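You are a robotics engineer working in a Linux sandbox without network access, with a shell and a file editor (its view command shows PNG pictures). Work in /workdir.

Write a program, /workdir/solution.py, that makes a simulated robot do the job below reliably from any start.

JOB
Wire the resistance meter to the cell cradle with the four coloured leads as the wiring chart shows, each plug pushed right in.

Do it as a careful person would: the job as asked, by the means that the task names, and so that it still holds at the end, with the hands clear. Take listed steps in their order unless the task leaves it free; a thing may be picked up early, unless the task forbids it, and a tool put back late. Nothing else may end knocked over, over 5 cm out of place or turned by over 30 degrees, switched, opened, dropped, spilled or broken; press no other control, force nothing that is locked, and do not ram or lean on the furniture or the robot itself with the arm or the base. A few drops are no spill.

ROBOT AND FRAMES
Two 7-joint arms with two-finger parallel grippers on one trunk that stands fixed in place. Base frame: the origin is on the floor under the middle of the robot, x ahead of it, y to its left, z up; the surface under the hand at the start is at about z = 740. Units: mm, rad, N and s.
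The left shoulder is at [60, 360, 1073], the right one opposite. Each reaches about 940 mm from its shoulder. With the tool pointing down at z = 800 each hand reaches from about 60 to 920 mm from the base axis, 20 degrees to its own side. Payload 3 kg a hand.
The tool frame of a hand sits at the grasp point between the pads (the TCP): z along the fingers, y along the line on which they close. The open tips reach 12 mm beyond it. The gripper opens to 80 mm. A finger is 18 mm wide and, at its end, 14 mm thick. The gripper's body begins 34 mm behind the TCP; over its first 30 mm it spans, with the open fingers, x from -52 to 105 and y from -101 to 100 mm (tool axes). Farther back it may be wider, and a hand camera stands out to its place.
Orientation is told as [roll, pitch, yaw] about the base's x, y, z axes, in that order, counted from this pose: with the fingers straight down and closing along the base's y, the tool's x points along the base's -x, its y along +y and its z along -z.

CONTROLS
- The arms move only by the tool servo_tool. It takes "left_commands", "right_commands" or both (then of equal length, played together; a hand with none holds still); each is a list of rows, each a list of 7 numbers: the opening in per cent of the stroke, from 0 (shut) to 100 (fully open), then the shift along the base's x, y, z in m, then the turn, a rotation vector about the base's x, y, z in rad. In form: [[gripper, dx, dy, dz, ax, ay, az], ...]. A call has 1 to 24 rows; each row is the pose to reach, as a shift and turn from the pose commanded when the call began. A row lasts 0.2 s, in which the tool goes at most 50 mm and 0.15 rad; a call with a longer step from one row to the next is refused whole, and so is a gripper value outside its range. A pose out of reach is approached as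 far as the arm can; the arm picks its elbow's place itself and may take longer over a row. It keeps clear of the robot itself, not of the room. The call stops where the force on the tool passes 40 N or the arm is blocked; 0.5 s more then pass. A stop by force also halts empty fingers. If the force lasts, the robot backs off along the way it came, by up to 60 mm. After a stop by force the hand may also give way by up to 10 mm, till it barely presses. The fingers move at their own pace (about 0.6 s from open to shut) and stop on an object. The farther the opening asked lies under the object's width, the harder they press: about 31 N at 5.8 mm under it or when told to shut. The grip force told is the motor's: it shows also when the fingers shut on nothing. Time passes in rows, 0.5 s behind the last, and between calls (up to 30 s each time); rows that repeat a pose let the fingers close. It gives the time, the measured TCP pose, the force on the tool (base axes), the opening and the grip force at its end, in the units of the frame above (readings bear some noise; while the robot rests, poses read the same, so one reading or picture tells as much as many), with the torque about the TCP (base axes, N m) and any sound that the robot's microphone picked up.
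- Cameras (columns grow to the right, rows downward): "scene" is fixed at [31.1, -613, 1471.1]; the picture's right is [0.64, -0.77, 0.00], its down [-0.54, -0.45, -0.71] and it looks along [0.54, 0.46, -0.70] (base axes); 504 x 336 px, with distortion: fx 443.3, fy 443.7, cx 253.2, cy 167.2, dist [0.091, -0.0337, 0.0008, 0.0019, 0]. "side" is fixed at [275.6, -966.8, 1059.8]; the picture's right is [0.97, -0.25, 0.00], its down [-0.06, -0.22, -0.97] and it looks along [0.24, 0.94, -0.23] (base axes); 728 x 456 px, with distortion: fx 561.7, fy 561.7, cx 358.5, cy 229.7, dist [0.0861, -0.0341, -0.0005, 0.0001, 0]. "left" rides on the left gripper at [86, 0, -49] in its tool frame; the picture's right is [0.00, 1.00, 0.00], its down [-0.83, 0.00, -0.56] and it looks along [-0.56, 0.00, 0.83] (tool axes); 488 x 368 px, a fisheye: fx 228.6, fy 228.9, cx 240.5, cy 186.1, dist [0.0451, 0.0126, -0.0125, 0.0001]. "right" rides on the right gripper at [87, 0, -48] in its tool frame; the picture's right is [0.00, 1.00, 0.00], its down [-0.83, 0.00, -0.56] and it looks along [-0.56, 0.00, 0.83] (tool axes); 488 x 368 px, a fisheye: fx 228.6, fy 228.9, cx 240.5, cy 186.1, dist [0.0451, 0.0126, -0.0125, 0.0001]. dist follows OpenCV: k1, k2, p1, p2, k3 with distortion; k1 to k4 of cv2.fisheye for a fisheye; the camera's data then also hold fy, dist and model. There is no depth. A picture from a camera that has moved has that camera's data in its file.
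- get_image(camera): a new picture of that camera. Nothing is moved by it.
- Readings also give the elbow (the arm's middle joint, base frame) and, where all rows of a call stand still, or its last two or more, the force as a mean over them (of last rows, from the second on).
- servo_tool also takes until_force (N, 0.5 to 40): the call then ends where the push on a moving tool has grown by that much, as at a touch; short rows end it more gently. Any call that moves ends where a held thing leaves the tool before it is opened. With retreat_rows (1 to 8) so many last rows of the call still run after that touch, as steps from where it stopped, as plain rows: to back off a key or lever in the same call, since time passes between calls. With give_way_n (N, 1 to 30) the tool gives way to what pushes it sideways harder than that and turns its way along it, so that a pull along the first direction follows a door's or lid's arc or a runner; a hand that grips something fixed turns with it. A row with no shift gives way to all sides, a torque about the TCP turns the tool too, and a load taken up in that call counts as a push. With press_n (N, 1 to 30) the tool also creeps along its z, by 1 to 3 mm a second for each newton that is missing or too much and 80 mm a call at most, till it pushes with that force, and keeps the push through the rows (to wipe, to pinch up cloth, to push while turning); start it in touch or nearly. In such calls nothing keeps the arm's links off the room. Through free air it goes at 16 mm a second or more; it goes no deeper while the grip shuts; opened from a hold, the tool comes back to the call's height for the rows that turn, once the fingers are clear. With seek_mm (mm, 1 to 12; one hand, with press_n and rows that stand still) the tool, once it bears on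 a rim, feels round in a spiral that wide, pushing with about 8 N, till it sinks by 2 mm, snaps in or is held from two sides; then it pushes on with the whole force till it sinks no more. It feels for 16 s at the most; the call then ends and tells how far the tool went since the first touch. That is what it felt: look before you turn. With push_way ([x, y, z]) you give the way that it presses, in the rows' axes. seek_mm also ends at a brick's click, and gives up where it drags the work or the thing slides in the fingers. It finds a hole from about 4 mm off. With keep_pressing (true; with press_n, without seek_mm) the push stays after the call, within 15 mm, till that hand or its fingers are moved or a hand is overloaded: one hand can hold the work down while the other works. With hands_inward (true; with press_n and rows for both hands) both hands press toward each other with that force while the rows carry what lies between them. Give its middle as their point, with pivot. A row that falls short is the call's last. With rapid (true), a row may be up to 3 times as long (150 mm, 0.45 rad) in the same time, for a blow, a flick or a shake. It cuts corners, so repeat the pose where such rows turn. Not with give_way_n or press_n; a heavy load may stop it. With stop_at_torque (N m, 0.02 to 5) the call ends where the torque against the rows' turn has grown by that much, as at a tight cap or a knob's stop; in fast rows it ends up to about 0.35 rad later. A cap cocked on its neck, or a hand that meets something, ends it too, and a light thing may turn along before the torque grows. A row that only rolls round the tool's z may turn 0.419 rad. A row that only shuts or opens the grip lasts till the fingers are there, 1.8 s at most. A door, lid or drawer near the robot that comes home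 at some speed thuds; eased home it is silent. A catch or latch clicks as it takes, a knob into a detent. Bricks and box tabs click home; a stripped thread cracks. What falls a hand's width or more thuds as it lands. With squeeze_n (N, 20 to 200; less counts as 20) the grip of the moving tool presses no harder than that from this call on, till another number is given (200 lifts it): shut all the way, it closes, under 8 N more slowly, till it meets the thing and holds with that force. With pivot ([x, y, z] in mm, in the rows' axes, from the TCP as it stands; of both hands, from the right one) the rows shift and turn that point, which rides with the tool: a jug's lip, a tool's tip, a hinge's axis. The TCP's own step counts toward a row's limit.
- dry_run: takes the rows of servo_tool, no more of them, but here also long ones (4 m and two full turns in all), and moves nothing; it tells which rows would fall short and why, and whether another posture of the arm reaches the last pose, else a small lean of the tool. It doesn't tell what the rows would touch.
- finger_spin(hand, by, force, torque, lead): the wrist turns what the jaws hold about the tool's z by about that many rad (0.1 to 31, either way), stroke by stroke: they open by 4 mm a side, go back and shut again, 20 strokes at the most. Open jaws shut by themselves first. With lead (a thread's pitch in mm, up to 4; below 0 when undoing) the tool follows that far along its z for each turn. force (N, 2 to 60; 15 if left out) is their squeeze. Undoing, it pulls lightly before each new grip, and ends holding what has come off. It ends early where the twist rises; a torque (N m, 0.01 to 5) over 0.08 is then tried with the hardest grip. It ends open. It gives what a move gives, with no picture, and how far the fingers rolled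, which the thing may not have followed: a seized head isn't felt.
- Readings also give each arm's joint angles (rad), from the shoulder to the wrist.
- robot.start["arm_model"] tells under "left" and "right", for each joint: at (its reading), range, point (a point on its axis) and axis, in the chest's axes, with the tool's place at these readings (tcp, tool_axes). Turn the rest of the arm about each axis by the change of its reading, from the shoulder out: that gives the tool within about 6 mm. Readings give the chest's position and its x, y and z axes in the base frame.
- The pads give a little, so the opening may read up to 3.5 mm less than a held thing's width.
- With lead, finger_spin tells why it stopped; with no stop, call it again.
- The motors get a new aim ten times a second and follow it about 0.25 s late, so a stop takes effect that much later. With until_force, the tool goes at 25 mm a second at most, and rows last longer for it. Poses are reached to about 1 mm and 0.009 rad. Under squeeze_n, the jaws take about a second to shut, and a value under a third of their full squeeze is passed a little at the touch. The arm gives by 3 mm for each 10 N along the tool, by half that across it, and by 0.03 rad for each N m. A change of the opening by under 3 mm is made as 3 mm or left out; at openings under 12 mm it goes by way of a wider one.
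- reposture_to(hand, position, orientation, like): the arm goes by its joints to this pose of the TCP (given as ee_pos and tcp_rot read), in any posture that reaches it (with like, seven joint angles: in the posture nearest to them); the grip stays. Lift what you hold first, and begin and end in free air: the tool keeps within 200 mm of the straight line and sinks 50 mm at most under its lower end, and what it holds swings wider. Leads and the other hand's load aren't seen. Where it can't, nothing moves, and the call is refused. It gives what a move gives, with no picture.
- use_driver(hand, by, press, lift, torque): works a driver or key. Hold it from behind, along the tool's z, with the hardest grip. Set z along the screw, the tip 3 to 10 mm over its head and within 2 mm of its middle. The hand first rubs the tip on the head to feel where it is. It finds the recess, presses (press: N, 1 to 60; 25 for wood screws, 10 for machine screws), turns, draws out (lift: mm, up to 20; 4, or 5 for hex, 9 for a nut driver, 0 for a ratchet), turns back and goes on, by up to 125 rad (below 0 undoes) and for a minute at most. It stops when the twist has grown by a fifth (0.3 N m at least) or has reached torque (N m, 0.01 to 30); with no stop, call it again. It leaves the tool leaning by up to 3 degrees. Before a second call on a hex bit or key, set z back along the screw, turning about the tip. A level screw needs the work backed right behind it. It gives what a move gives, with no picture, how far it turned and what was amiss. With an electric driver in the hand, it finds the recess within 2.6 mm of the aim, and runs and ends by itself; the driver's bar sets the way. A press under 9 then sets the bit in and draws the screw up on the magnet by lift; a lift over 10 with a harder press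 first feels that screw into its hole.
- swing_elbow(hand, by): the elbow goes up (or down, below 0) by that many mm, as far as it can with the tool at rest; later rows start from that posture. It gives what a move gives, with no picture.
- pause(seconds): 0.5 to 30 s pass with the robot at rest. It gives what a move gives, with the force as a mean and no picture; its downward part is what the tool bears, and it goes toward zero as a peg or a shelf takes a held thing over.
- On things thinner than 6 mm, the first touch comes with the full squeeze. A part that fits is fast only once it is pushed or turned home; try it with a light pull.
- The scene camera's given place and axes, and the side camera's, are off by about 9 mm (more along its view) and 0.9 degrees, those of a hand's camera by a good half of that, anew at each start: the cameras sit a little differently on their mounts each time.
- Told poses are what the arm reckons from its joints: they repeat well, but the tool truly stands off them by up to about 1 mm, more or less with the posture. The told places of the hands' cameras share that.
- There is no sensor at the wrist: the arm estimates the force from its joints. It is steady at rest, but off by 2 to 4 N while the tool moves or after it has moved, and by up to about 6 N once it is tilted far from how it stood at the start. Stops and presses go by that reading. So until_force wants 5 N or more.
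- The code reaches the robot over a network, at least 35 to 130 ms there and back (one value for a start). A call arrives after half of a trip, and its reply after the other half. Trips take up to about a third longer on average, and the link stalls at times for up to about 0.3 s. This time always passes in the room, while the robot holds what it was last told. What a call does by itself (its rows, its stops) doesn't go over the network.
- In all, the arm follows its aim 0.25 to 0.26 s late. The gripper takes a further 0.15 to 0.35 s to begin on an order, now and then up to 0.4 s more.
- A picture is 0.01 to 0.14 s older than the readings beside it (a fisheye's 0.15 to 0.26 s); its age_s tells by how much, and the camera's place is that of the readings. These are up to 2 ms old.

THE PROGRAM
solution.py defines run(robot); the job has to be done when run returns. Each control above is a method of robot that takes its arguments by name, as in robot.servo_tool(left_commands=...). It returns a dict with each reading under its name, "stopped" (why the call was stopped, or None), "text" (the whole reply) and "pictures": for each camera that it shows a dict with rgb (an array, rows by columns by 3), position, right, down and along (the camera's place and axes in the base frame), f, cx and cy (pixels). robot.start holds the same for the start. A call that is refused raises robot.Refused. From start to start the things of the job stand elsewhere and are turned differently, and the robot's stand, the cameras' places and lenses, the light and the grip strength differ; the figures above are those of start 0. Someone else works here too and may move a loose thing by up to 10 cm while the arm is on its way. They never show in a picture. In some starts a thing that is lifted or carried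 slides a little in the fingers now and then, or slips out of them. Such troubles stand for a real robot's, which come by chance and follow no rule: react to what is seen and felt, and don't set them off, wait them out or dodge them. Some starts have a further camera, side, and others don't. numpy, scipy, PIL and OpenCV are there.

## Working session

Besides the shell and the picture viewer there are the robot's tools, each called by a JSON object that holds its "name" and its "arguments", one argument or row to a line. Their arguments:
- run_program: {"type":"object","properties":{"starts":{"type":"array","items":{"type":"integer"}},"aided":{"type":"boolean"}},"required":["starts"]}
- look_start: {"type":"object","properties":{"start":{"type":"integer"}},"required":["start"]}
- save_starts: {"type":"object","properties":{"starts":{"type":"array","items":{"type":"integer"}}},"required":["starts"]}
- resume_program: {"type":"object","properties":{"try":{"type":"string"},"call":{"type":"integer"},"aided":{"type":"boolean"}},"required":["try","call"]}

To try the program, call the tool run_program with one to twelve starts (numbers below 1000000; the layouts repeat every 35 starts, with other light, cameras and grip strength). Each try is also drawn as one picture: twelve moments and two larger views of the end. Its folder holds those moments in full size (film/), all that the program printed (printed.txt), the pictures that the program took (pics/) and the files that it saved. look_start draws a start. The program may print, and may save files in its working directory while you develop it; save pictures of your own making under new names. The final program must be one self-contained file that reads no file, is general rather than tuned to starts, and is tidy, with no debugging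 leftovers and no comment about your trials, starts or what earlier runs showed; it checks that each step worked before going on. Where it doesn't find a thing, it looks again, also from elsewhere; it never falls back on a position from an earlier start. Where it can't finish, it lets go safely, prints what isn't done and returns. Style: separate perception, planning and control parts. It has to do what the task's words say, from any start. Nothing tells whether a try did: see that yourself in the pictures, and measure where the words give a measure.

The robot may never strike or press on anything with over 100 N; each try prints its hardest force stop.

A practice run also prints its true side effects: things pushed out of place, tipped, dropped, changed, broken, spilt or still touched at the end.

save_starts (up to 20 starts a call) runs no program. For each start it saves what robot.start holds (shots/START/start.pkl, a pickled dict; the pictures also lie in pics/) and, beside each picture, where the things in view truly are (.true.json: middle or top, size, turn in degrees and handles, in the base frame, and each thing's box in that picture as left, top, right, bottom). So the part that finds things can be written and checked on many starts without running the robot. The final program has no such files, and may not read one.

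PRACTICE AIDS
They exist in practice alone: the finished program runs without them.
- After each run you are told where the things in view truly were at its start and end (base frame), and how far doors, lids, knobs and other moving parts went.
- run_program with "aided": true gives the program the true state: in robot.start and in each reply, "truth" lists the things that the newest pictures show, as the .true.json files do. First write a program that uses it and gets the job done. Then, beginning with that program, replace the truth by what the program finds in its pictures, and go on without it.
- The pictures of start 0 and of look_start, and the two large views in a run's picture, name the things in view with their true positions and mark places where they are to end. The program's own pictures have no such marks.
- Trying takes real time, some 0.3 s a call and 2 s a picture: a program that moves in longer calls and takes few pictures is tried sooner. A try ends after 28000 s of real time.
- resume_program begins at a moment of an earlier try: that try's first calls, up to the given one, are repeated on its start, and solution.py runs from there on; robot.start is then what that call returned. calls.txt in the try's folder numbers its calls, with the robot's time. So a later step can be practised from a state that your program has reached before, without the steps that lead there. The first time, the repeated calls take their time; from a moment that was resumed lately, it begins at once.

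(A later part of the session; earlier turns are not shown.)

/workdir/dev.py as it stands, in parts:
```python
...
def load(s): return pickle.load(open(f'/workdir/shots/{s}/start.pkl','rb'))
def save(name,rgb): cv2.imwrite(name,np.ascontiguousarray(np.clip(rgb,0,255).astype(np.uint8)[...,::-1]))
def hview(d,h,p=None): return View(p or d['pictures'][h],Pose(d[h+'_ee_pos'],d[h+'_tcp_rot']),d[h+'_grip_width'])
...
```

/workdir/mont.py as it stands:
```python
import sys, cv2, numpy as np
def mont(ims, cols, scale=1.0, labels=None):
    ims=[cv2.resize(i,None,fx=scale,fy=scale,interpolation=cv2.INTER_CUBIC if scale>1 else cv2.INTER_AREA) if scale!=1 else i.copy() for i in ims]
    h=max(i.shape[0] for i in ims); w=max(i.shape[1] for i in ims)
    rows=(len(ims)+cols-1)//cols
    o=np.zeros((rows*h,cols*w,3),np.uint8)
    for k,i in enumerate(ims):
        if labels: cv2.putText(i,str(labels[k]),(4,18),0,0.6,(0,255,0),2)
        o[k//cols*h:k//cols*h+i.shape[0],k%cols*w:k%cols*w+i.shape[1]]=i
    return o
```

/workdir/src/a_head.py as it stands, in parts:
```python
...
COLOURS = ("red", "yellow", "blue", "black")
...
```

```bash
cd /workdir && ls && cat src/a_head.py && cat dev.py && cat devtail.py
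```

```text
dev.py
devtail.py
exp_head.py
exp_survey.py
lib.py
mont.py
pics
runs
shots
solution.py
src
start0
t1.py
t2.py
t3.py
t4.py
t5.py
t6.py
t7.py
t8.py
t9.py
v
x0.pkl
"""Wire the resistance meter to the cell cradle with four leads, as the wiring chart shows.

Parts: geometry, perception, planning, control, and the job that ties them together.
Units are mm, rad and N in the base frame unless a name or a comment says otherwise.
"""
import itertools
from dataclasses import dataclass, field

import cv2
import numpy as np
from scipy import ndimage
from scipy.optimize import least_squares, minimize
from scipy.spatial.transform import Rotation

COLOURS = ("red", "yellow", "blue", "black")
HANDS = ("right", "left")
UP = np.array([0.0, 0.0, 1.0])

# The bench and the equipment.
BENCH_Z = 740.0
SOCKET_Z = BENCH_Z + 34.0
SOCKET_PITCH = 38.0
BOX_HALF_WIDTH, BOX_DEPTH = 89.0, 100.0
BOX_HEIGHT = {"meter": 76.0, "cradle": 64.0}
FRAME_Z, FRAME_HALF, FRAME_BEHIND_FACE = BENCH_Z + 63.0, (35.0, 53.0), 47.0

# A plug, along its axis from its middle toward the pin.
BOOT_END, BODY_REAR, BODY_FRONT, PIN_TIP = -27.0, -19.0, 11.0, 27.0
BODY_RADIUS, BOOT_RADIUS, PIN_RADIUS, CORD_RADIUS = 6.3, 3.8, 2.0, 2.5
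PLUG_Z = BENCH_Z + 6.5
PLUG_TO_PLUG = 475.0

# The gripper, in its tool frame.
TOOL_DOWN = np.diag([-1.0, 1.0, -1.0])
STROKE = 80.0
FINGER_TIP = 12.0
PAD_NEAR, PAD_FAR, PAD_THICK, PAD_TIP, PAD_ROOT = 9.5, -9.5, 9.3, 9.0, -5.4


# ======================================================================= geometry

def unit(v):
    v = np.asarray(v, float)
    return v / np.linalg.norm(v, axis=-1, keepdims=True)


def wrap(angle):
    return (angle + np.pi) % (2 * np.pi) - np.pi


def level(heading):
    """The horizontal unit vector of a heading."""
    return np.array([np.cos(heading), np.sin(heading), 0.0])


def heading_of(v):
    return float(np.arctan2(v[1], v[0]))


@dataclass
class Pose:
    """A tool pose: the TCP and [roll, pitch, yaw], with the yaw not wrapped."""
    p: np.ndarray
    rpy: np.ndarray

    def __post_init__(self):
        self.p, self.rpy = np.array(self.p, float), np.array(self.rpy, float)

    @property
    def R(self):
        return Rotation.from_euler("xyz", self.rpy).as_matrix() @ TOOL_DOWN

    def to_base(self, points):
        return np.asarray(points, float) @ self.R.T + self.p

    def to_tool(self, points):
        return (np.asarray(points, float) - self.p) @ self.R

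    def shifted(self, by):
        return Pose(self.p + by, self.rpy)

    def at_height(self, z):
        return Pose([self.p[0], self.p[1], z], self.rpy)

    def toward(self, other, share):
        return Pose(self.p + (other.p - self.p) * share, self.rpy + (other.rpy - self.rpy) * share)


def leaning(p, yaw, lean):
    """The pose at p whose fingers lean toward the heading `yaw`, the camera being behind them."""
    return Pose(p, [0.0, -lean, yaw])


@dataclass
class Box:
    """The meter or the cradle: the middle of its row of sockets and the heading into them."""
    name: str
    middle: np.ndarray
    yaw: float

    @property
    def inward(self):
        return level(self.yaw)

    @property
    def left(self):
        return level(self.yaw + np.pi / 2)

    def socket(self, index):
        """Sockets are counted from the left, as on the chart."""
        return self.middle + self.left * SOCKET_PITCH * (1.5 - index)

    def distance(self, points):
        """From points to the housing; below zero inside it."""
        d = np.asarray(points, float) - self.middle
        out = np.stack([np.abs(d @ self.inward - BOX_DEPTH / 2) - BOX_DEPTH / 2,
                        np.abs(d @ self.left) - BOX_HALF_WIDTH,
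                        np.asarray(points)[..., 2] - BENCH_Z - BOX_HEIGHT[self.name]], -1)
        return np.linalg.norm(np.maximum(out, 0), axis=-1) + np.minimum(out.max(-1), 0)


class View:
    """A picture with its lens and its place; a hand camera's also knows the tool's pose."""

    def __init__(self, picture, tool=None, opening=None):
        self.rgb = np.asarray(picture["rgb"], np.float32)
        self.focal = np.array([picture["f"], picture.get("fy", picture["f"])], float)
        self.centre = np.array([picture["cx"], picture["cy"]], float)
        self.dist = np.array(picture.get("dist", np.zeros(5)), float)
        self.fisheye = picture.get("model") == "fisheye"
        self.p = np.array(picture["position"], float)
        axes = np.array([picture["right"], picture["down"], picture["along"]], float).T
        self.R = Rotation.from_matrix(axes).as_matrix()
        self.tool, self.opening = tool, opening

    def mount(self, mount):
        """Place the camera by its mount: position and rotation vector in the tool frame."""
        self.p = self.tool.to_base(mount[:3])
        self.R = self.tool.R @ Rotation.from_rotvec(mount[3:]).as_matrix()
        return self

    def told_mount(self):
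        return np.r_[self.tool.to_tool(self.p), Rotation.from_matrix(self.tool.R.T @ self.R).as_rotvec()]

    def project(self, points):
        q = (np.asarray(points, float) - self.p) @ self.R
        k = self.dist
        if self.fisheye:
            r = np.hypot(q[..., 0], q[..., 1]) + 1e-9
            angle = np.minimum(np.arctan2(r, q[..., 2]), 1.45)
            a2 = angle * angle
            bent = angle * (1 + a2 * (k[0] + a2 * (k[1] + a2 * (k[2] + a2 * k[3]))))
            xy = q[..., :2] * (bent / r)[..., None]
        else:
            a, b = (np.clip(q[..., i] / np.maximum(q[..., 2], 1.0), -1.2, 1.2) for i in (0, 1))
            r2 = a * a + b * b
            gain = 1 + r2 * (k[0] + r2 * (k[1] + r2 * k[4]))
            xy = np.stack([a * gain + 2 * k[2] * a * b + k[3] * (r2 + 2 * a * a),
                           b * gain + k[2] * (r2 + 2 * b * b) + 2 * k[3] * a * b], -1)
        return xy * self.focal + self.centre

    def shows(self, points):
        """Which points lie in the picture and aren't hidden by the camera's own gripper."""
        points = np.asarray(points, float)
        uv = self.project(points)
        height, width = self.rgb.shape[:2]
        seen = (uv > 2).all(-1) & (uv[..., 0] < width - 3) & (uv[..., 1] < height - 3)
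        if self.fisheye:
            seen &= np.linalg.norm((uv - self.centre) / self.focal, axis=-1) < 1.12
        if self.tool is not None:
            eye = self.tool.to_tool(self.p)
            ray = self.tool.to_tool(points) - eye
            for x in (11.0, 0.0, -11.0):
                share = (x - eye[0]) / np.minimum(ray[..., 0], -1e-6)
                side = np.abs(eye[1] + share * ray[..., 1]) - self.opening / 2
                z = eye[2] + share * ray[..., 2]
                finger = (z < PAD_TIP + 2) & (side > -2) & (side < 17 + np.clip(PAD_ROOT + 2 - z, 0, 14))
                seen &= ~((share < 1) & (finger | (z < -27)))
        return seen

    def look_up(self, points, image=None):
        return sample(self.rgb if image is None else image, self.project(points))


def sample(image, uv):
    """Bilinear samples of an image at pixel places of any shape."""
    flat = np.asarray(uv, np.float32).reshape(-1, 2)
    padded = np.zeros((-(-len(flat) // 1024) * 1024, 2), np.float32)
    padded[:len(flat)] = flat
    out = cv2.remap(image, padded.reshape(-1, 1024, 2), None, cv2.INTER_LINEAR, borderMode=cv2.BORDER_REPLICATE)
    return out.reshape((-1,) + image.shape[2:])[:len(flat)].reshape(np.shape(uv)[:-1] + image.shape[2:])


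def grid(x_range, y_range, z, step):
    """Points of a level plane; rows run along x and columns along y."""
    x, y = np.meshgrid(np.arange(*x_range, step), np.arange(*y_range, step), indexing="ij")
    return np.stack([x, y, np.full_like(x, z)], -1).astype(float)

import pickle, glob, json, cv2, numpy as np, os
from mont import mont
for _f in sorted(glob.glob('/workdir/src/*.py')): exec(compile(open(_f).read(),_f,'exec'),globals())
def load(s): return pickle.load(open(f'/workdir/shots/{s}/start.pkl','rb'))
def save(name,rgb): cv2.imwrite(name,np.ascontiguousarray(np.clip(rgb,0,255).astype(np.uint8)[...,::-1]))
def hview(d,h,p=None): return View(p or d['pictures'][h],Pose(d[h+'_ee_pos'],d[h+'_tcp_rot']),d[h+'_grip_width'])
np.set_printoptions(precision=3,suppress=True,linewidth=200)


# ---- dev logging
import pickle as _pk
class _Spy:
    def __init__(s, robot):
        s._r = robot; s.start = robot.start; s.Refused = robot.Refused; s.log = [('start', {}, robot.start)]
    def __getattr__(s, name):
        f = getattr(s._r, name)
        def g(**kw):
            r = f(**kw); s.log.append((name, kw, r)); return r
        return g
_run = run
def run(robot):
    global SPY
    SPY = _Spy(robot)
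    try: _run(SPY)
    finally: _pk.dump(SPY.log, open('log.pkl', 'wb'))
```

```bash
cd /workdir && cat src/b_calib.py && cat src/f_arm.py && cat exp_survey.py
```

```text
# ======================================================================= perception

def log_grey(view):
    return np.log(view.rgb.mean(-1) + 12.0)


def edge_offsets(image, uv, normals, reach):
    """Along each normal, where the image rises most steeply, and by how much per pixel."""
    steps = np.arange(-reach, reach + 0.01, 0.25)
    line = uv[:, None] + steps[:, None] * normals[:, None]
    slope = sample(image, line + 0.8 * normals[:, None]) - sample(image, line - 0.8 * normals[:, None])
    top = slope.max(1)
    near_top = np.abs(steps - steps[slope.argmax(1)][:, None]) < 1.6
    weight = np.clip(slope - 0.6 * top[:, None], 0, None) * near_top + 1e-9
    return (weight * steps).sum(1) / weight.sum(1), top / 1.6


# ----------------------------------------------------------------------- the camera's mount

def pad_outline(opening, side):
    """Points on four edges of a finger's black pad, the edges' directions and the pad's middle."""
    outer, inner = side * (opening / 2 + PAD_THICK), side * (opening / 2 + 2.0)
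    corners = np.array([[PAD_NEAR, inner, PAD_TIP], [PAD_NEAR, outer, PAD_TIP], [PAD_NEAR, outer, PAD_ROOT],
                        [PAD_FAR, outer, PAD_ROOT], [PAD_FAR, inner, PAD_ROOT]])
    shares = np.linspace(0.2, 0.8, 7)[:, None]
    points = np.vstack([a + shares * (b - a) for a, b in zip(corners, corners[1:])])
    return points, np.repeat(unit(np.diff(corners, axis=0)), len(shares), 0), corners.mean(0)


def find_pad_edges(view):
    """The pads' edges in a picture of the empty hand: tool points, their pixels, the edges' normals."""
    grey = cv2.GaussianBlur(view.rgb.mean(-1), (0, 0), 0.7)
    dark = np.log(grey + 12.0)
    shifts = np.stack(np.meshgrid(np.arange(-24.0, 25), np.arange(-24.0, 25)), -1).reshape(-1, 1, 2)
    found = []
    for side in (-1, 1):
        points, along, middle = pad_outline(view.opening, side)
        uv = view.project(view.tool.to_base(points))
        normals = unit(view.project(view.tool.to_base(points + along)) - uv)[:, ::-1] * [1, -1]
        normals *= np.sign(((uv - view.project(view.tool.to_base(middle))) * normals).sum(1))[:, None]
        inside, outside = sample(dark, uv + shifts - 2 * normals), sample(dark, uv + shifts + 2 * normals)
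        score = np.clip(outside - inside, -0.3, 0.6).mean(1) - 0.3 * inside.std(1)
        uv = uv + shifts[score.argmax()]
        offsets, slope = edge_offsets(grey, uv, normals, 3.0)
        good = (slope > 5.0) & (score.max() > 0.15)
        found.append((points[good], (uv + offsets[:, None] * normals)[good], normals[good]))
    return tuple(np.vstack(part) for part in zip(*found))


def fit_mount(told, pad_views, socket_views, boxes):
    """Fit a hand camera's mount, and with it the boxes, to the pads and sockets that it saw.

    pad_views holds (view, pad edges); socket_views holds (view, box name, socket index, pixel).
    """
    names = sorted({name for _, name, _, _ in socket_views})

    def unpack(x):
        return {name: Box(name, x[6 + 4 * i:9 + 4 * i], x[9 + 4 * i]) for i, name in enumerate(names)}

    def misses(x):
        fitted = unpack(x)
        out = [(x[:3] - told[:3]) / 6.0, (x[3:6] - told[3:]) / 0.012]
        for view, (points, uv, normals) in pad_views:
            miss = view.mount(x[:6]).project(view.tool.to_base(points)) - uv
            out.append((miss * normals).sum(1) / 0.8)
        for view, name, index, uv in socket_views:
            out.append((view.mount(x[:6]).project(fitted[name].socket(index)) - uv) / 0.5)
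        out.append([(box.middle[2] - SOCKET_Z) / 1.5 for box in fitted.values()])
        return np.concatenate(out)

    start = np.concatenate([told] + [np.r_[boxes[name].middle, boxes[name].yaw] for name in names])
    scale = np.r_[[1, 1, 1, 0.01, 0.01, 0.01], [1, 1, 1, 0.01] * len(names)]
    x = least_squares(misses, start, loss="soft_l1", x_scale=scale).x
    misses(x)
    return x[:6], {**boxes, **unpack(x)}


# ----------------------------------------------------------------------- the boxes

def frame_scores(view, plane, step):
    """How much each place of a level plane looks like the middle of the orange frame on the cradle."""
    rgb = np.log(view.look_up(plane) + 12.0)
    orange = ((rgb[..., 0] - 0.5 * (rgb[..., 1] + rgb[..., 2])) * view.shows(plane)).astype(np.float32)
    x, y = np.meshgrid(*(np.arange(-h - 13, h + 13.1, step) for h in FRAME_HALF), indexing="ij")
    sides = []
    for across, along, half, length in ((x, y, *FRAME_HALF), (y, x, *FRAME_HALF[::-1])):
        for sign in (-1, 1):
            bands = [((np.abs(sign * across - half - d) <= 3) & (np.abs(along) < length - 8)).astype(np.float32)
                     for d in (0, -10, 10)]
            on, within, beyond = (cv2.filter2D(orange, -1, b / b.sum(), borderType=cv2.BORDER_CONSTANT)
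                                  for b in bands)
            sides.append(np.where(within < 0.4, on - np.maximum(within, beyond), 0.0))
    return np.clip(np.sort(sides, 0)[:3].mean(0), 0.0, 0.25)


def find_cradle_roughly(views):
    """The cradle where the views agree on its frame, or None."""
    step = 2.0
    plane = grid((450.0, 1050.0), (-700.0, 300.0), FRAME_Z, step)
    scores = [frame_scores(view, plane, step) for view in views]
    agreed = sum(ndimage.maximum_filter(score, 31) for score in scores)
    total = np.where(agreed > 0.8 * agreed.max(),
                     sum(score * (0.2 if view.tool is None else 1.0) for view, score in zip(views, scores)), 0.0)
    if agreed.max() < 0.1:
        return None
    x, y, _ = plane[np.unravel_index(total.argmax(), total.shape)]
    return Box("cradle", np.array([x - FRAME_BEHIND_FACE, y, SOCKET_Z]), 0.0)


def socket_scores(view, centres, left):
    """How much each place on an upright face looks like a socket: a dark hole in a light ring."""
    turn = np.arange(8) * np.pi / 4
    circle = np.cos(turn)[:, None] * left + np.sin(turn)[:, None] * UP
    grey = log_grey(view)
    hole = view.look_up(centres[..., None, :] + 0.9 * circle[::2], grey).mean(-1)
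    ring = view.look_up(centres[..., None, :] + 4.8 * circle, grey)
    return np.where(view.shows(centres), ring.mean(-1) - hole - 1.2 * ring.std(-1), 0.0)


def find_socket_row(view, guess, reach):
    """The box whose four sockets lie within reach (x, y) of the guess, or None."""
    margin = 2 * SOCKET_PITCH
    x, y = guess.middle[:2]
    plane = grid((x - reach[0], x + reach[0]), (y - reach[1] - margin, y + reach[1] + margin), SOCKET_Z, 1.0)
    score = ndimage.maximum_filter(np.clip(socket_scores(view, plane, guess.left), -0.1, 0.6), 3)
    best = (0.0, None)
    for yaw in guess.yaw + np.arange(-0.24, 0.25, 0.02):
        row = np.sort([ndimage.shift(score, -np.round(level(yaw + np.pi / 2)[:2] * SOCKET_PITCH * k), order=0)
                       for k in (-1.5, -0.5, 0.5, 1.5)], 0)
        total = row.mean(0) + row[0]
        at = np.unravel_index(total.argmax(), total.shape)
        if total[at] > best[0]:
            best = (total[at], Box(guess.name, plane[at], yaw))
    return best[1] if best[0] > 0.2 else None


def find_socket_pixels(view, box):
    """(index, pixel) of each empty socket of the box that the picture shows clearly."""
    out = []
    steps = np.arange(-6.0, 6.1, 0.5)
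    offsets = steps[:, None, None] * box.left + steps[None, :, None] * UP
    grey = view.rgb.mean(-1)
    for index in range(4):
        places = box.socket(index) + offsets
        score = socket_scores(view, places, box.left)
        centre = places[np.unravel_index(score.argmax(), score.shape)]
        if score.max() < 0.12 or not view.shows(centre + offsets).all():
            continue
        disc = offsets[np.linalg.norm(offsets, axis=-1) < 4.2]
        for _ in range(4):
            values = view.look_up(centre + disc, grey)
            weight = np.clip(np.percentile(values, 55) - values, 0, None) + 1e-9
            centre = centre + weight @ disc / weight.sum()
        out.append((index, view.project(centre)))
    return out


# ======================================================================= control

class Setback(Exception):
    """A step didn't work; the job looks afresh and goes on."""


class Arm:
    """One arm with its gripper and its camera."""

    def __init__(self, rig, hand):
        self.rig, self.hand = rig, hand
        self.yaw = 0.0
        self.grip = 100.0 * self.opening / STROKE
        self.told_mount = self.mount = View(rig.start_pictures[hand], self.pose, self.opening).told_mount()

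    def reading(self, name):
        return self.rig.readings[f"{self.hand}_{name}"]

    @property
    def pose(self):
        roll, pitch, yaw = self.reading("tcp_rot")
        return Pose(self.reading("ee_pos"), [roll, pitch, self.yaw + wrap(yaw - self.yaw)])

    @property
    def opening(self):
        return float(self.reading("grip_width"))

    @property
    def force(self):
        return np.array(self.reading("ft_force"), float)

    def look(self):
        picture = self.rig.robot.get_image(camera=self.hand)["pictures"][self.hand]
        return View(picture, self.pose, self.opening).mount(self.mount)

    def rows_to(self, poses):
        now = self.pose
        return [[self.grip, *((pose.p - now.p) / 1000), *Rotation.from_matrix(pose.R @ now.R.T).as_rotvec()]
                for pose in poses]

    def play(self, rows, **options):
        rows = [[float(value) for value in row] for row in rows]
        return self.rig.call("servo_tool", **{f"{self.hand}_commands": rows}, **options)

    def follow(self, waypoints, step=40.0, turn=0.13):
        """Go through the waypoints in straight lines; a stop or a shortfall is a setback."""
        poses, last = [], self.pose
        for target in waypoints:
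            count = max(np.linalg.norm(target.p - last.p) / step, np.linalg.norm(target.rpy - last.rpy) / turn)
            count = int(np.ceil(count + 1e-6))
            poses += [last.toward(target, (i + 1) / count) for i in range(count)]
            last = target
        for part in np.array_split(np.array(poses, object), -(-len(poses) // 22)):
            rows = self.rows_to(part)
            reply = self.play(rows + rows[-1:])
            self.yaw = part[-1].rpy[2] if not reply["stopped"] else self.nearest_yaw(part)
            if reply["stopped"]:
                raise Setback(f"the {self.hand} arm was stopped: {reply['stopped']}")
            if np.linalg.norm(self.pose.p - part[-1].p) > 8 or np.abs(self.pose.rpy - part[-1].rpy).max() > 0.08:
                raise Setback(f"the {self.hand} arm fell short")

    def nearest_yaw(self, poses):
        yaw = self.reading("tcp_rot")[2]
        return min((pose.rpy[2] for pose in poses), key=lambda y: abs(wrap(y - yaw)))

    def settle(self, target, within=0.5, tries=3):
        """Take out what is left of the way to a pose that is all but reached."""
        for _ in range(tries):
            if np.linalg.norm(self.pose.p - target.p) < within and np.abs(self.pose.rpy - target.rpy).max() < 0.012:
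                return
            self.follow([target])

    def open_to(self, opening):
        self.grip = 100.0 * opening / STROKE
        self.play([[self.grip, 0, 0, 0, 0, 0, 0]] * 2)


class Rig:
    """The robot with its newest readings."""

    def __init__(self, robot):
        self.robot, self.readings = robot, dict(robot.start)
        self.start_pictures = robot.start["pictures"]
        self.sounds = []
        self.arms = {hand: Arm(self, hand) for hand in HANDS}

    def call(self, control, **arguments):
        reply = getattr(self.robot, control)(**arguments)
        self.readings.update(reply)
        if reply.get("heard"):
            self.sounds.append(str(reply["heard"]))
        return reply

def run(robot):
    rig=Rig(robot); R=rig.arms['right']; L=rig.arms['left']
    views=[]
    for arm in (R,L):
        v=View(rig.start_pictures[arm.hand],arm.pose,arm.opening)
        arm.mount,_=fit_mount(arm.told_mount,[(v,find_pad_edges(v))],[],{}); views.append(v.mount(arm.mount))
    views+=[View(p) for n,p in rig.start_pictures.items() if n not in HANDS]
    c=find_cradle_roughly(views); print(c)
    L.follow([leaning([400,400,1080],0,0)])
    x,y,_=c.middle
    for dy in (-50,290):
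        R.follow([leaning([x-136,y+dy,945],0,-0.35)]); R.look()
    R.follow([leaning([x-55,y+110,1060],0,0.6)]); R.look()
    R.follow([leaning([x-75,y+128,900],0,0.3)]); v=R.look(); V=[v]
    B={'cradle':find_socket_row(v,c,(60,50)),'meter':find_socket_row(v,Box('meter',c.middle+[0,257,0],0),(60,60))}; print(B)
    for n,seq in (('meter',((40,880,0),(45,820,0.3))),('cradle',((45,820,0.3),(40,880,0)))):
        b=B[n]
        for back,z,lean in seq:
            R.follow([leaning(b.middle-b.inward*back+[0,0,z-774],b.yaw,lean)]); V.append(R.look())
    pads=[(v,find_pad_edges(v)) for v in V]
    for it in range(2):
        obs=[(v,n,i,uv) for v in V for n,b in B.items() for i,uv in find_socket_pixels(v,b) if np.linalg.norm(v.p-b.socket(i))<280]
        R.mount,B=fit_mount(R.told_mount,pads,obs,B)
        for v in V: v.mount(R.mount)
    print(len(obs),R.mount-R.told_mount,B,np.array([v.project(B[n].socket(i))-uv for v,n,i,uv in obs]).std(0))
    if EXTRA:
        b=B['cradle']
        for back,dy,z,yaw,lean in [(70,40,850,-0.8,0.2),(70,60,850,-1.4,0.0),(70,-40,850,0.8,0.2),(70,-60,850,1.4,0),(60,0,830,0,0.45),(20,0,900,0,-0.3)]:
            R.follow([leaning(b.middle+[-back,dy,z-774],yaw,lean)]); R.look()
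EXTRA=True
```

```bash
cd /workdir && sed -i 's/self.grip = 100.0 \* self.opening \/ STROKE/self.grip = min(100.0, 100.0 * self.opening \/ STROKE)/' src/f_arm.py && ls runs runs/008_start2 runs/008_start2/pics && cat shots/2/pics/*right*.true.json | head -c 3000; cat mont.py
```

```text
runs:
003_start0
004_start0
005_start0
006_start0
007_start0
008_start0
008_start16
008_start18
008_start2
008_start25
008_start9

runs/008_start2:
calls.txt
film
film.png
log.pkl
pics
printed.txt
solution.py

runs/008_start2/pics:
000_left.json
000_left.png
000_right.json
000_right.png
000_scene.json
000_scene.png
000_side.json
000_side.png
004_right.json
004_right.png
006_right.json
006_right.png
009_right.json
009_right.png
011_right.json
011_right.png
013_right.json
013_right.png
016_right.json
016_right.png
018_right.json
018_right.png
020_right.json
020_right.png
023_right.json
023_right.png
025_right.json
025_right.png
028_right.json
028_right.png
030_right.json
030_right.png
033_right.json
033_right.png
035_right.json
035_right.png
{"time_s": 0.0, "things": [{"name": "red lead", "centre": [656.0, -158.0, 743.0], "corners": [[643.0, -367.0, 746.0], [643.0, -367.0, 746.0], [669.0, 50.0, 746.0], [669.0, 50.0, 746.0]], "top_z": 746.0, "box": [199, 148, 393, 168]}, {"name": "red plug", "centre": [670.0, 75.0, 746.0], "size": [13.0, 13.0, 54.0], "yaw": 177.0, "tilt": 90, "foot_top_z": [740.0, 753.0], "box": [393, 165, 411, 172]}, {"name": "red plug", "centre": [642.0, -392.0, 746.0], "size": [13.0, 13.0, 54.0], "yaw": 177.0, "tilt": 90, "foot_top_z": [740.0, 753.0], "box": [172, 148, 200, 156]}, {"name": "yellow lead", "centre": [571.0, -180.0, 743.0], "corners": [[574.0, 29.0, 746.0], [570.0, -389.0, 746.0], [570.0, -389.0, 746.0], [574.0, 29.0, 746.0]], "top_z": 746.0, "box": [183,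 108, 399, 131]}, {"name": "yellow plug", "centre": [574.0, 54.0, 746.0], "size": [13.0, 13.0, 54.0], "yaw": -180.0, "tilt": 90, "foot_top_z": [740.0, 753.0], "box": [397, 122, 418, 132]}, {"name": "yellow plug", "centre": [570.0, -414.0, 746.0], "size": [13.0, 13.0, 54.0], "yaw": 180.0, "tilt": 90, "foot_top_z": [740.0, 753.0], "box": [155, 112, 184, 120]}, {"name": "blue lead", "centre": [765.0, -109.0, 743.0], "corners": [[771.0, 101.0, 746.0], [762.0, -317.0, 746.0], [762.0, -317.0, 746.0], [771.0, 101.0, 746.0]], "top_z": 746.0, "box": [228, 195, 395, 207]}, {"name": "blue plug", "centre": [772.0, 126.0, 746.0], "size": [13.0, 13.0, 54.0], "yaw": -2.0, "tilt": 90, "foot_top_z": [740.0, 753.0], "box": [395, 201, 411, 206]}, {"name": "blue plug", "centre": [761.0, -342.0, 746.0], "size": [13.0, 13.0, 54.0], "yaw": 179.0, "tilt": 90, "foot_top_z": [740.0, 753.0], "box": [202, 198, 228, 205]}, {"name": "black lead", "centre": [603.0, -158.0, 743.0], "corners": [[605.0, 51.0, 746.0], [605.0, -367.0, 746.0], [605.0, -367.0, 746.0], [605.0, 51.0, 746.0]], "top_z": 746.0, "box": [198, 125, 403, 146]}, {"name": "black plug", "centre": [605.0, 76.0, 746.0], "size": [13.0, 13.0, 54.0], "yaw": 0.0, "tilt": 90, "foot_top_z": [740.0, 753.0], "box": [401, 138, 421, 146]}, {"name": "black plug", "centre": [605.0, -392.0, 746.0], "size": [13.0, 13.0, 54.0], "yaw": -180.0, "tilt": 90, "foot_top_z": [740.0, 753.0], "box": [169, 129, 198, 137]}, {"name": "red tape gun", "centre": [709.0, 264.0, 769.0], "size": [307.0, 125.0, 58.0], "yaw": 10.0, "tilt": 0, "foot_top_z": [740.0, 798.0], "handles": [[620.0, 231.0, 769.0]], "box": [415, 123, 472, 241]}]}import sys, cv2, numpy as np
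def mont(ims, cols, scale=1.0, labels=None):
    ims=[cv2.resize(i,None,fx=scale,fy=scale,interpolation=cv2.INTER_CUBIC if scale>1 else cv2.INTER_AREA) if scale!=1 else i.copy() for i in ims]
    h=max(i.shape[0] for i in ims); w=max(i.shape[1] for i in ims)
    rows=(len(ims)+cols-1)//cols
    o=np.zeros((rows*h,cols*w,3),np.uint8)
    for k,i in enumerate(ims):
        if labels: cv2.putText(i,str(labels[k]),(4,18),0,0.6,(0,255,0),2)
        o[k//cols*h:k//cols*h+i.shape[0],k%cols*w:k%cols*w+i.shape[1]]=i
    return o
```

```bash
cd /workdir && cat > t10.py <<'E'
from dev import *
def views_of(run):
    log=pickle.load(open(f'runs/{run}/log.pkl','rb'))
    rd={}; out=[]
    for name,kw,r in log:
        rd.update({k:v for k,v in r.items() if k!='pictures'})
        if name=='get_image':
            h=kw['camera']; out.append(hview(rd,h,r['pictures'][h]))
    return out
if __name__=='__main__':
    ims=[]
    for s in (0,2):
        V=views_of(f'008_start{s}')
        ims+=[v.rgb.astype(np.uint8) for v in V[:4]]
    save('v/a.png',mont(ims,4,1.0))
E
python t10.py
```

```text
(no output)
```

View /workdir/v/a.png

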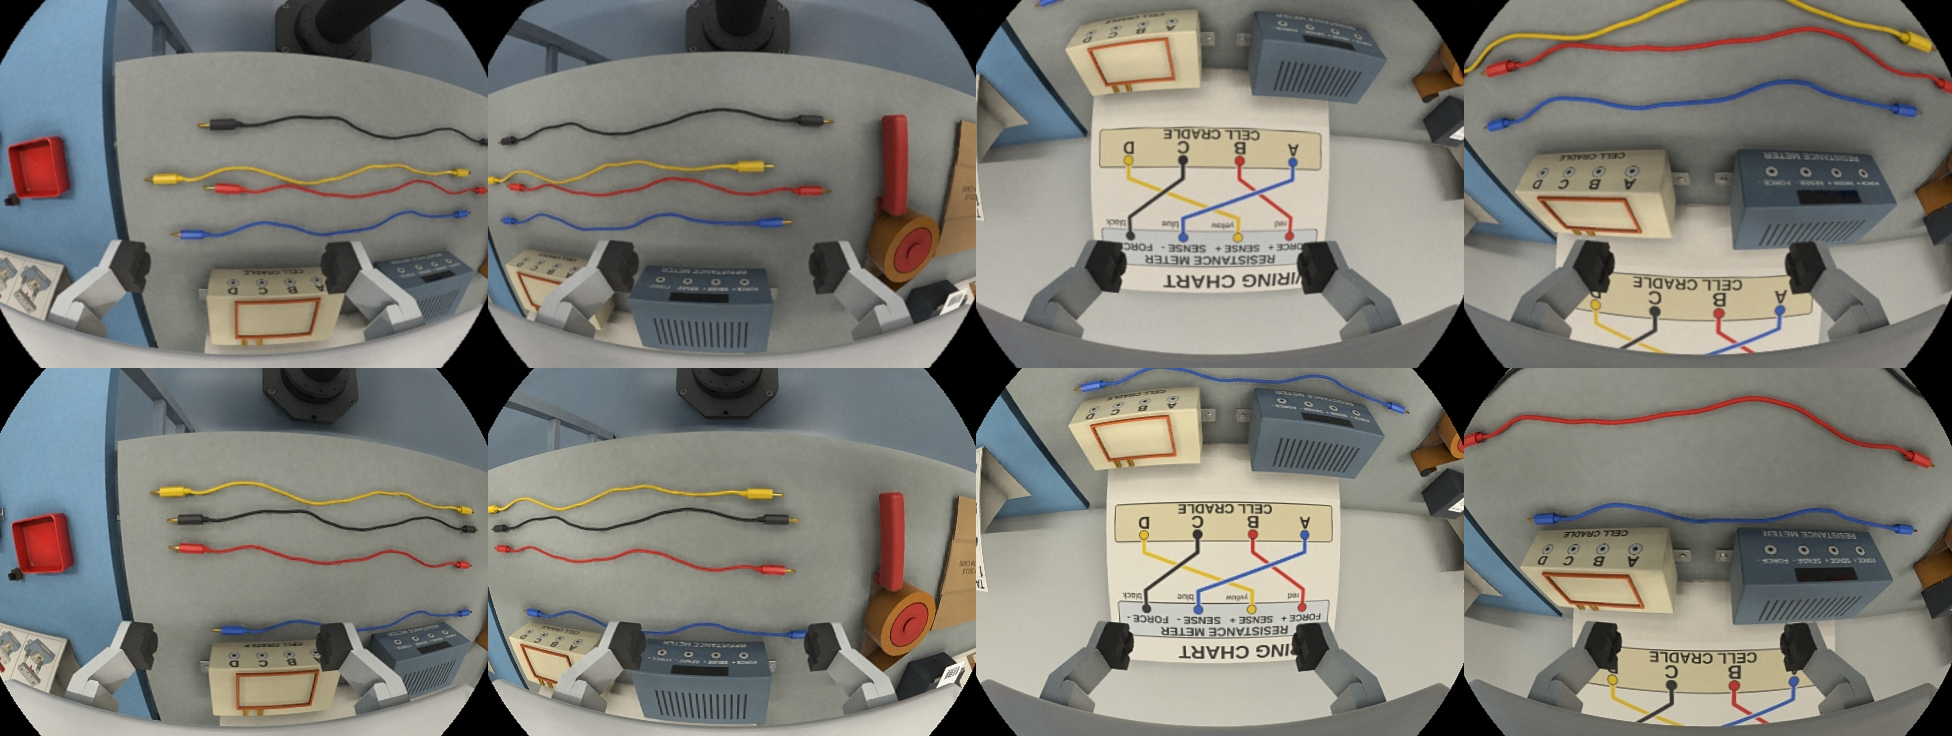

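View /workdir/shots/2/pics/000_scene.png

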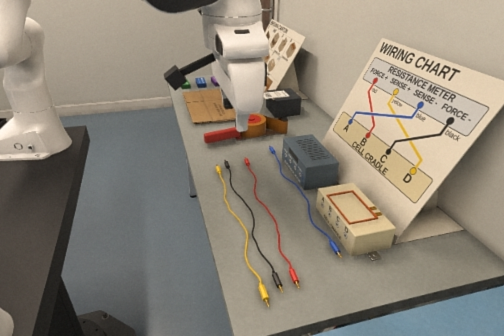

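```bash
cd /workdir && cat > truth.py <<'E'
from dev import *
def truth(s):
    things={}
    allp=[]
    for f in sorted(glob.glob(f'shots/{s}/pics/*.true.json')):
        for t in json.load(open(f))['things']:
            if t['name'].endswith('plug'):
                if not any(p['name']==t['name'] and np.hypot(*(np.array(p['centre'])-t['centre'])[:2])<5 for p in allp): allp.append(t)
            else: things[t['name']]=t
    return things,allp
if __name__=='__main__':
    for s in range(35):
        th,pl=truth(s)
        if s==0: print({k:(v['centre'],v.get('size')) for k,v in th.items()})
        c=[v for k,v in th.items() if 'cradle' in k][0]['centre']
        face=round((c[0]-635-25)/50)*50+635; cy=round((c[1]+278)/50)*50-278
        out=[]
        for col in COLOURS:
            P=sorted([p['centre'] for p in pl if p['name'].startswith(col)],key=lambda p:p[1])
            out.append((np.mean([p[0] for p in P]),col[:3]+' '+' '.join(f"({p[0]-face:4.0f},{p[1]-cy:4.0f}{'!' if np.hypot(p[0]-60,p[1]+360)>790 else ' '})" for p in P)))
        print(f'{s:2d}',face,cy,' | '.join(o for _,o in sorted(out,reverse=True)))
E
python truth.py
```

```text
{'red lead': ([516.0, -161.0, 743.0], None), 'yellow lead': ([492.0, -240.0, 743.0], None), 'blue lead': ([567.0, -211.0, 743.0], None), 'black lead': ([429.0, -167.0, 743.0], None), 'red tape gun': ([559.0, 214.0, 769.0], [307.0, 125.0, 58.0])}Traceback (most recent call last):
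  File "/workdir/truth.py", line 15, in <module>
    c=[v for k,v in th.items() if 'cradle' in k][0]['centre']
      ~~~~~~~~~~~~~~~~~~~~~~~~~~~~~~~~~~~~~~~~~~^^^
IndexError: list index out of range
```

```bash
cd /workdir && python - <<'E'
import re
s=open('truth.py').read()
s=s.replace("""        c=[v for k,v in th.items() if 'cradle' in k][0]['centre']
        face=round((c[0]-635-25)/50)*50+635; cy=round((c[1]+278)/50)*50-278
""","""        face,cy=layout(s,th)
""").replace("if __name__","""def layout(s,th=None):
    th=th or truth(s)[0]
    if 'red tape gun' in th:
        c=th['red tape gun']['centre']; return round((c[0]+76-635)/50)*50+635, round((c[1]-542+278)/50)*50-278
    return 0,0
if __name__""")
open('truth.py','w').write(s)
E
python truth.py
```

```text
{'red lead': ([516.0, -161.0, 743.0], None), 'yellow lead': ([492.0, -240.0, 743.0], None), 'blue lead': ([567.0, -211.0, 743.0], None), 'black lead': ([429.0, -167.0, 743.0], None), 'red tape gun': ([559.0, 214.0, 769.0], [307.0, 125.0, 58.0])}
 0 635 -328 blu ( -57,-116 ) ( -75, 352 ) | red (-122, -68 ) (-119, 401 ) | yel (-134,-145 ) (-150, 322 ) | bla (-200, -72 ) (-208, 395 )
 1 785 -328 blu ( -57,-119 ) ( -45, 349 ) | red (-147, -87 ) (-129, 381 ) | bla (-187, -73 ) (-185, 395 ) | yel (-237,-149 ) (-217, 318 )
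 2 785 -278 blu ( -24, -64 ) ( -13, 404!) | red (-143,-114 ) (-115, 353 ) | bla (-180,-114 ) (-180, 354 ) | yel (-215,-136 ) (-211, 332 )
 3 735 -278 blu ( -33,-144 ) ( -26, 324 ) | red (-150, -91 ) (-140, 377 ) | bla (-203, -66 ) (-209, 402 ) | yel (-245,-131 ) (-260, 337 )
 4 735 -278 blu ( -72,-129 ) ( -46, 332 ) | red ( -16,-156 ) (-114, 296 ) | bla (-142,-138 ) (-151, 330 ) | yel (-236,-132 ) (-213, 335 )
 5 735 -328 red (-133,-114 ) ( -57, 342 ) | blu ( -86, -62 ) (-107, 393 ) | bla (-195, -86 ) (-167, 381 ) | yel (-232, -82 ) (-228, 386 )
 6 635 -278 red ( -41, -65 ) (  -6, 401 ) | blu ( -74,-140 ) (-109, 326 ) | bla (-156, -68 ) (-215, 396 ) | yel (-248, -59 ) (-265, 409 )
 7 735 -278 red ( -40,-160 ) ( -48, 308 ) | blu ( -87,-114 ) ( -86, 354 ) | bla (-244,-164 ) (-162, 297 ) | yel (-265, -87 ) (-264, 381 )
 8 785 -278 blu ( -51, -76 ) ( -79, 390!) | red (-115, -68 ) ( -28, 391!) | bla (-201, -60 ) (-221, 407 ) | yel (-242, -60 ) (-253, 408 )
 9 0 0 blu ( 691,-518 ) ( 690, -50 ) | red ( 663,-448 ) ( 640,  19 ) | bla ( 613,-532 ) ( 598, -64 ) | yel ( 571,-447 ) ( 560,  21 )
10 0 0 blu ( 618,-436 ) ( 675,  28 ) | red ( 607,-358 ) ( 600, 110 ) | bla ( 530,-427 ) ( 521,  40 ) | yel ( 493,-386 ) ( 487,  82 )
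11 635 -278 blu (-105, -63 ) ( -57, 402 ) | red ( -46,-163 ) (-118, 299 ) | bla (-194, -58 ) (-153, 408 ) | yel (-246,-117 ) (-228, 350 )
12 635 -278 blu ( -46,-125 ) ( -39, 343 ) | red (-132, -94 ) (-139, 374 ) | bla (-199,-112 ) (-197, 356 ) | yel (-265, -68 ) (-258, 400 )
13 685 -278 blu ( -87, -56 ) ( -30, 399 ) | red ( -43,-143 ) (-113, 313 ) | bla (-118,-159 ) (-152, 307 ) | yel (-245,-108 ) (-264, 360 )
14 735 -378 blu ( -37,-116 ) ( -58, 352 ) | red (-143,-161 ) (-109, 305 ) | bla (-186, -64 ) (-140, 392 ) | yel (-230,-122 ) (-246, 346 )
15 0 0 red ( 619,-406 ) ( 691,  46 ) | blu ( 667,-352 ) ( 621, 102 ) | bla ( 536,-436 ) ( 545,  32 ) | yel ( 479,-350 ) ( 489, 118 )
16 0 0 red ( 762,-452 ) ( 754,  16 ) | blu ( 677,-520 ) ( 689, -53 ) | bla ( 608,-482 ) ( 603, -14 ) | yel ( 545,-506 ) ( 548, -38 )
17 685 -328 blu ( -93,-159 ) ( -34, 305 ) | red (-126,-129 ) (-134, 339 ) | bla (-205,-153 ) (-193, 315 ) | yel (-241,-101 ) (-243, 367 )
18 685 -278 blu ( -96, -50 ) ( -45, 404 ) | red ( -29, -67 ) (-119, 388 ) | bla (-165, -56 ) (-163, 412 ) | yel (-218,-111 ) (-223, 357 )
19 685 -328 blu ( -16,-161 ) ( -36, 306 ) | bla (-104, -77 ) ( -86, 390 ) | red (-151,-157 ) (-144, 311 ) | yel (-229,-130 ) (-225, 338 )
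20 785 -328 blu ( -67, -89 ) ( -39, 379!) | red (-114,-138 ) (-128, 330 ) | bla (-216,-165 ) (-190, 302 ) | yel (-209, -74 ) (-224, 392 )
21 0 0 blu ( 603,-377 ) ( 629,  89 ) | red ( 644,-367 ) ( 574,  77 ) | bla ( 526,-416 ) ( 498,  52 ) | yel ( 459,-400 ) ( 451,  68 )
22 635 -278 blu ( -86,-104 ) ( -82, 364 ) | red (-116,-134 ) (-132, 334 ) | bla (-180,-101 ) (-183, 367 ) | yel (-245, -73 ) (-223, 395 )
23 0 0 blu ( 714,-403 ) ( 767,  59!) | red ( 741,-483 ) ( 692, -25 ) | bla ( 675,-434 ) ( 677,  34 ) | yel ( 532,-479 ) ( 525, -11 )
24 735 -278 blu ( -42,-133 ) ( -78, 334 ) | red (-116,-163 ) (-109, 305 ) | bla (-190,-155 ) (-184, 313 ) | yel (-257, -98 ) (-227, 369 )
25 735 -278 blu ( -85,-106 ) ( -32, 358 ) | red (-124,-122 ) (-132, 346 ) | bla (-157,-116 ) (-180, 351 ) | yel (-243,-115 ) (-236, 353 )
26 685 -278 red ( -45,-106 ) ( -39, 361 ) | blu ( -97, -79 ) (-130, 387 ) | bla (-153,-120 ) (-164, 348 ) | yel (-252,-161 ) (-244, 307 )
27 785 -278 blu ( -56, -76 ) ( -40, 392!) | red (-125,-157 ) (-129, 311 ) | bla (-192,-127 ) (-185, 339 ) | yel (-257, -68 ) (-124, 383 )
28 785 -278 blu (-100, -82 ) ( -60, 385!) | red (-145,-101 ) (-131, 366 ) | bla (-234,-155 ) (-167, 308 ) | yel (-259, -76 ) (-236, 391 )
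29 685 -278 blu ( -33, -83 ) ( -73, 384 ) | red (-125, -75 ) (-123, 393 ) | bla (-202,-166 ) (-164, 301 ) | yel (-216, -74 ) (-236, 393 )
30 785 -378 blu ( -82,-105 ) ( -65, 363 ) | red (-130,-129 ) (-123, 338 ) | bla (-176,-115 ) (-187, 353 ) | yel (-210,-113 ) (-239, 354 )
31 785 -278 red (-130,-115 ) ( -25, 334!) | blu ( -66, -81 ) ( -93, 378 ) | yel (-232,-149 ) (-198, 297 ) | bla (-177, -63 ) (-254, 394 )
32 735 -328 blu ( -93,-147 ) ( -56, 319 ) | red (-125,-114 ) (-115, 354 ) | bla (-186,-166 ) (-185, 302 ) | yel (-215, -56 ) (-230, 412 )
33 685 -278 blu ( -26, -67 ) (  -3, 400 ) | red ( -18,-165 ) (-117, 292 ) | bla (-234,-142 ) (-158, 320 ) | yel (-238, -65 ) (-216, 402 )
34 735 -328 blu ( -63,-116 ) ( -86, 338 ) | red (-119,-137 ) ( -42, 325 ) | bla (-188, -85 ) (-199, 383 ) | yel (-257, -36 ) (-263, 432 )
```

```bash
cd /workdir && sed -i 's/^EXTRA=True/EXTRA=False/' exp_survey.py && cat src/a_head.py src/b_calib.py src/f_arm.py exp_survey.py devtail.py > solution.py && nproc && free -g | head -2
```

```text
2
               total        used        free      shared  buff/cache   available
Mem:               3           0           3           0           0           3
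```

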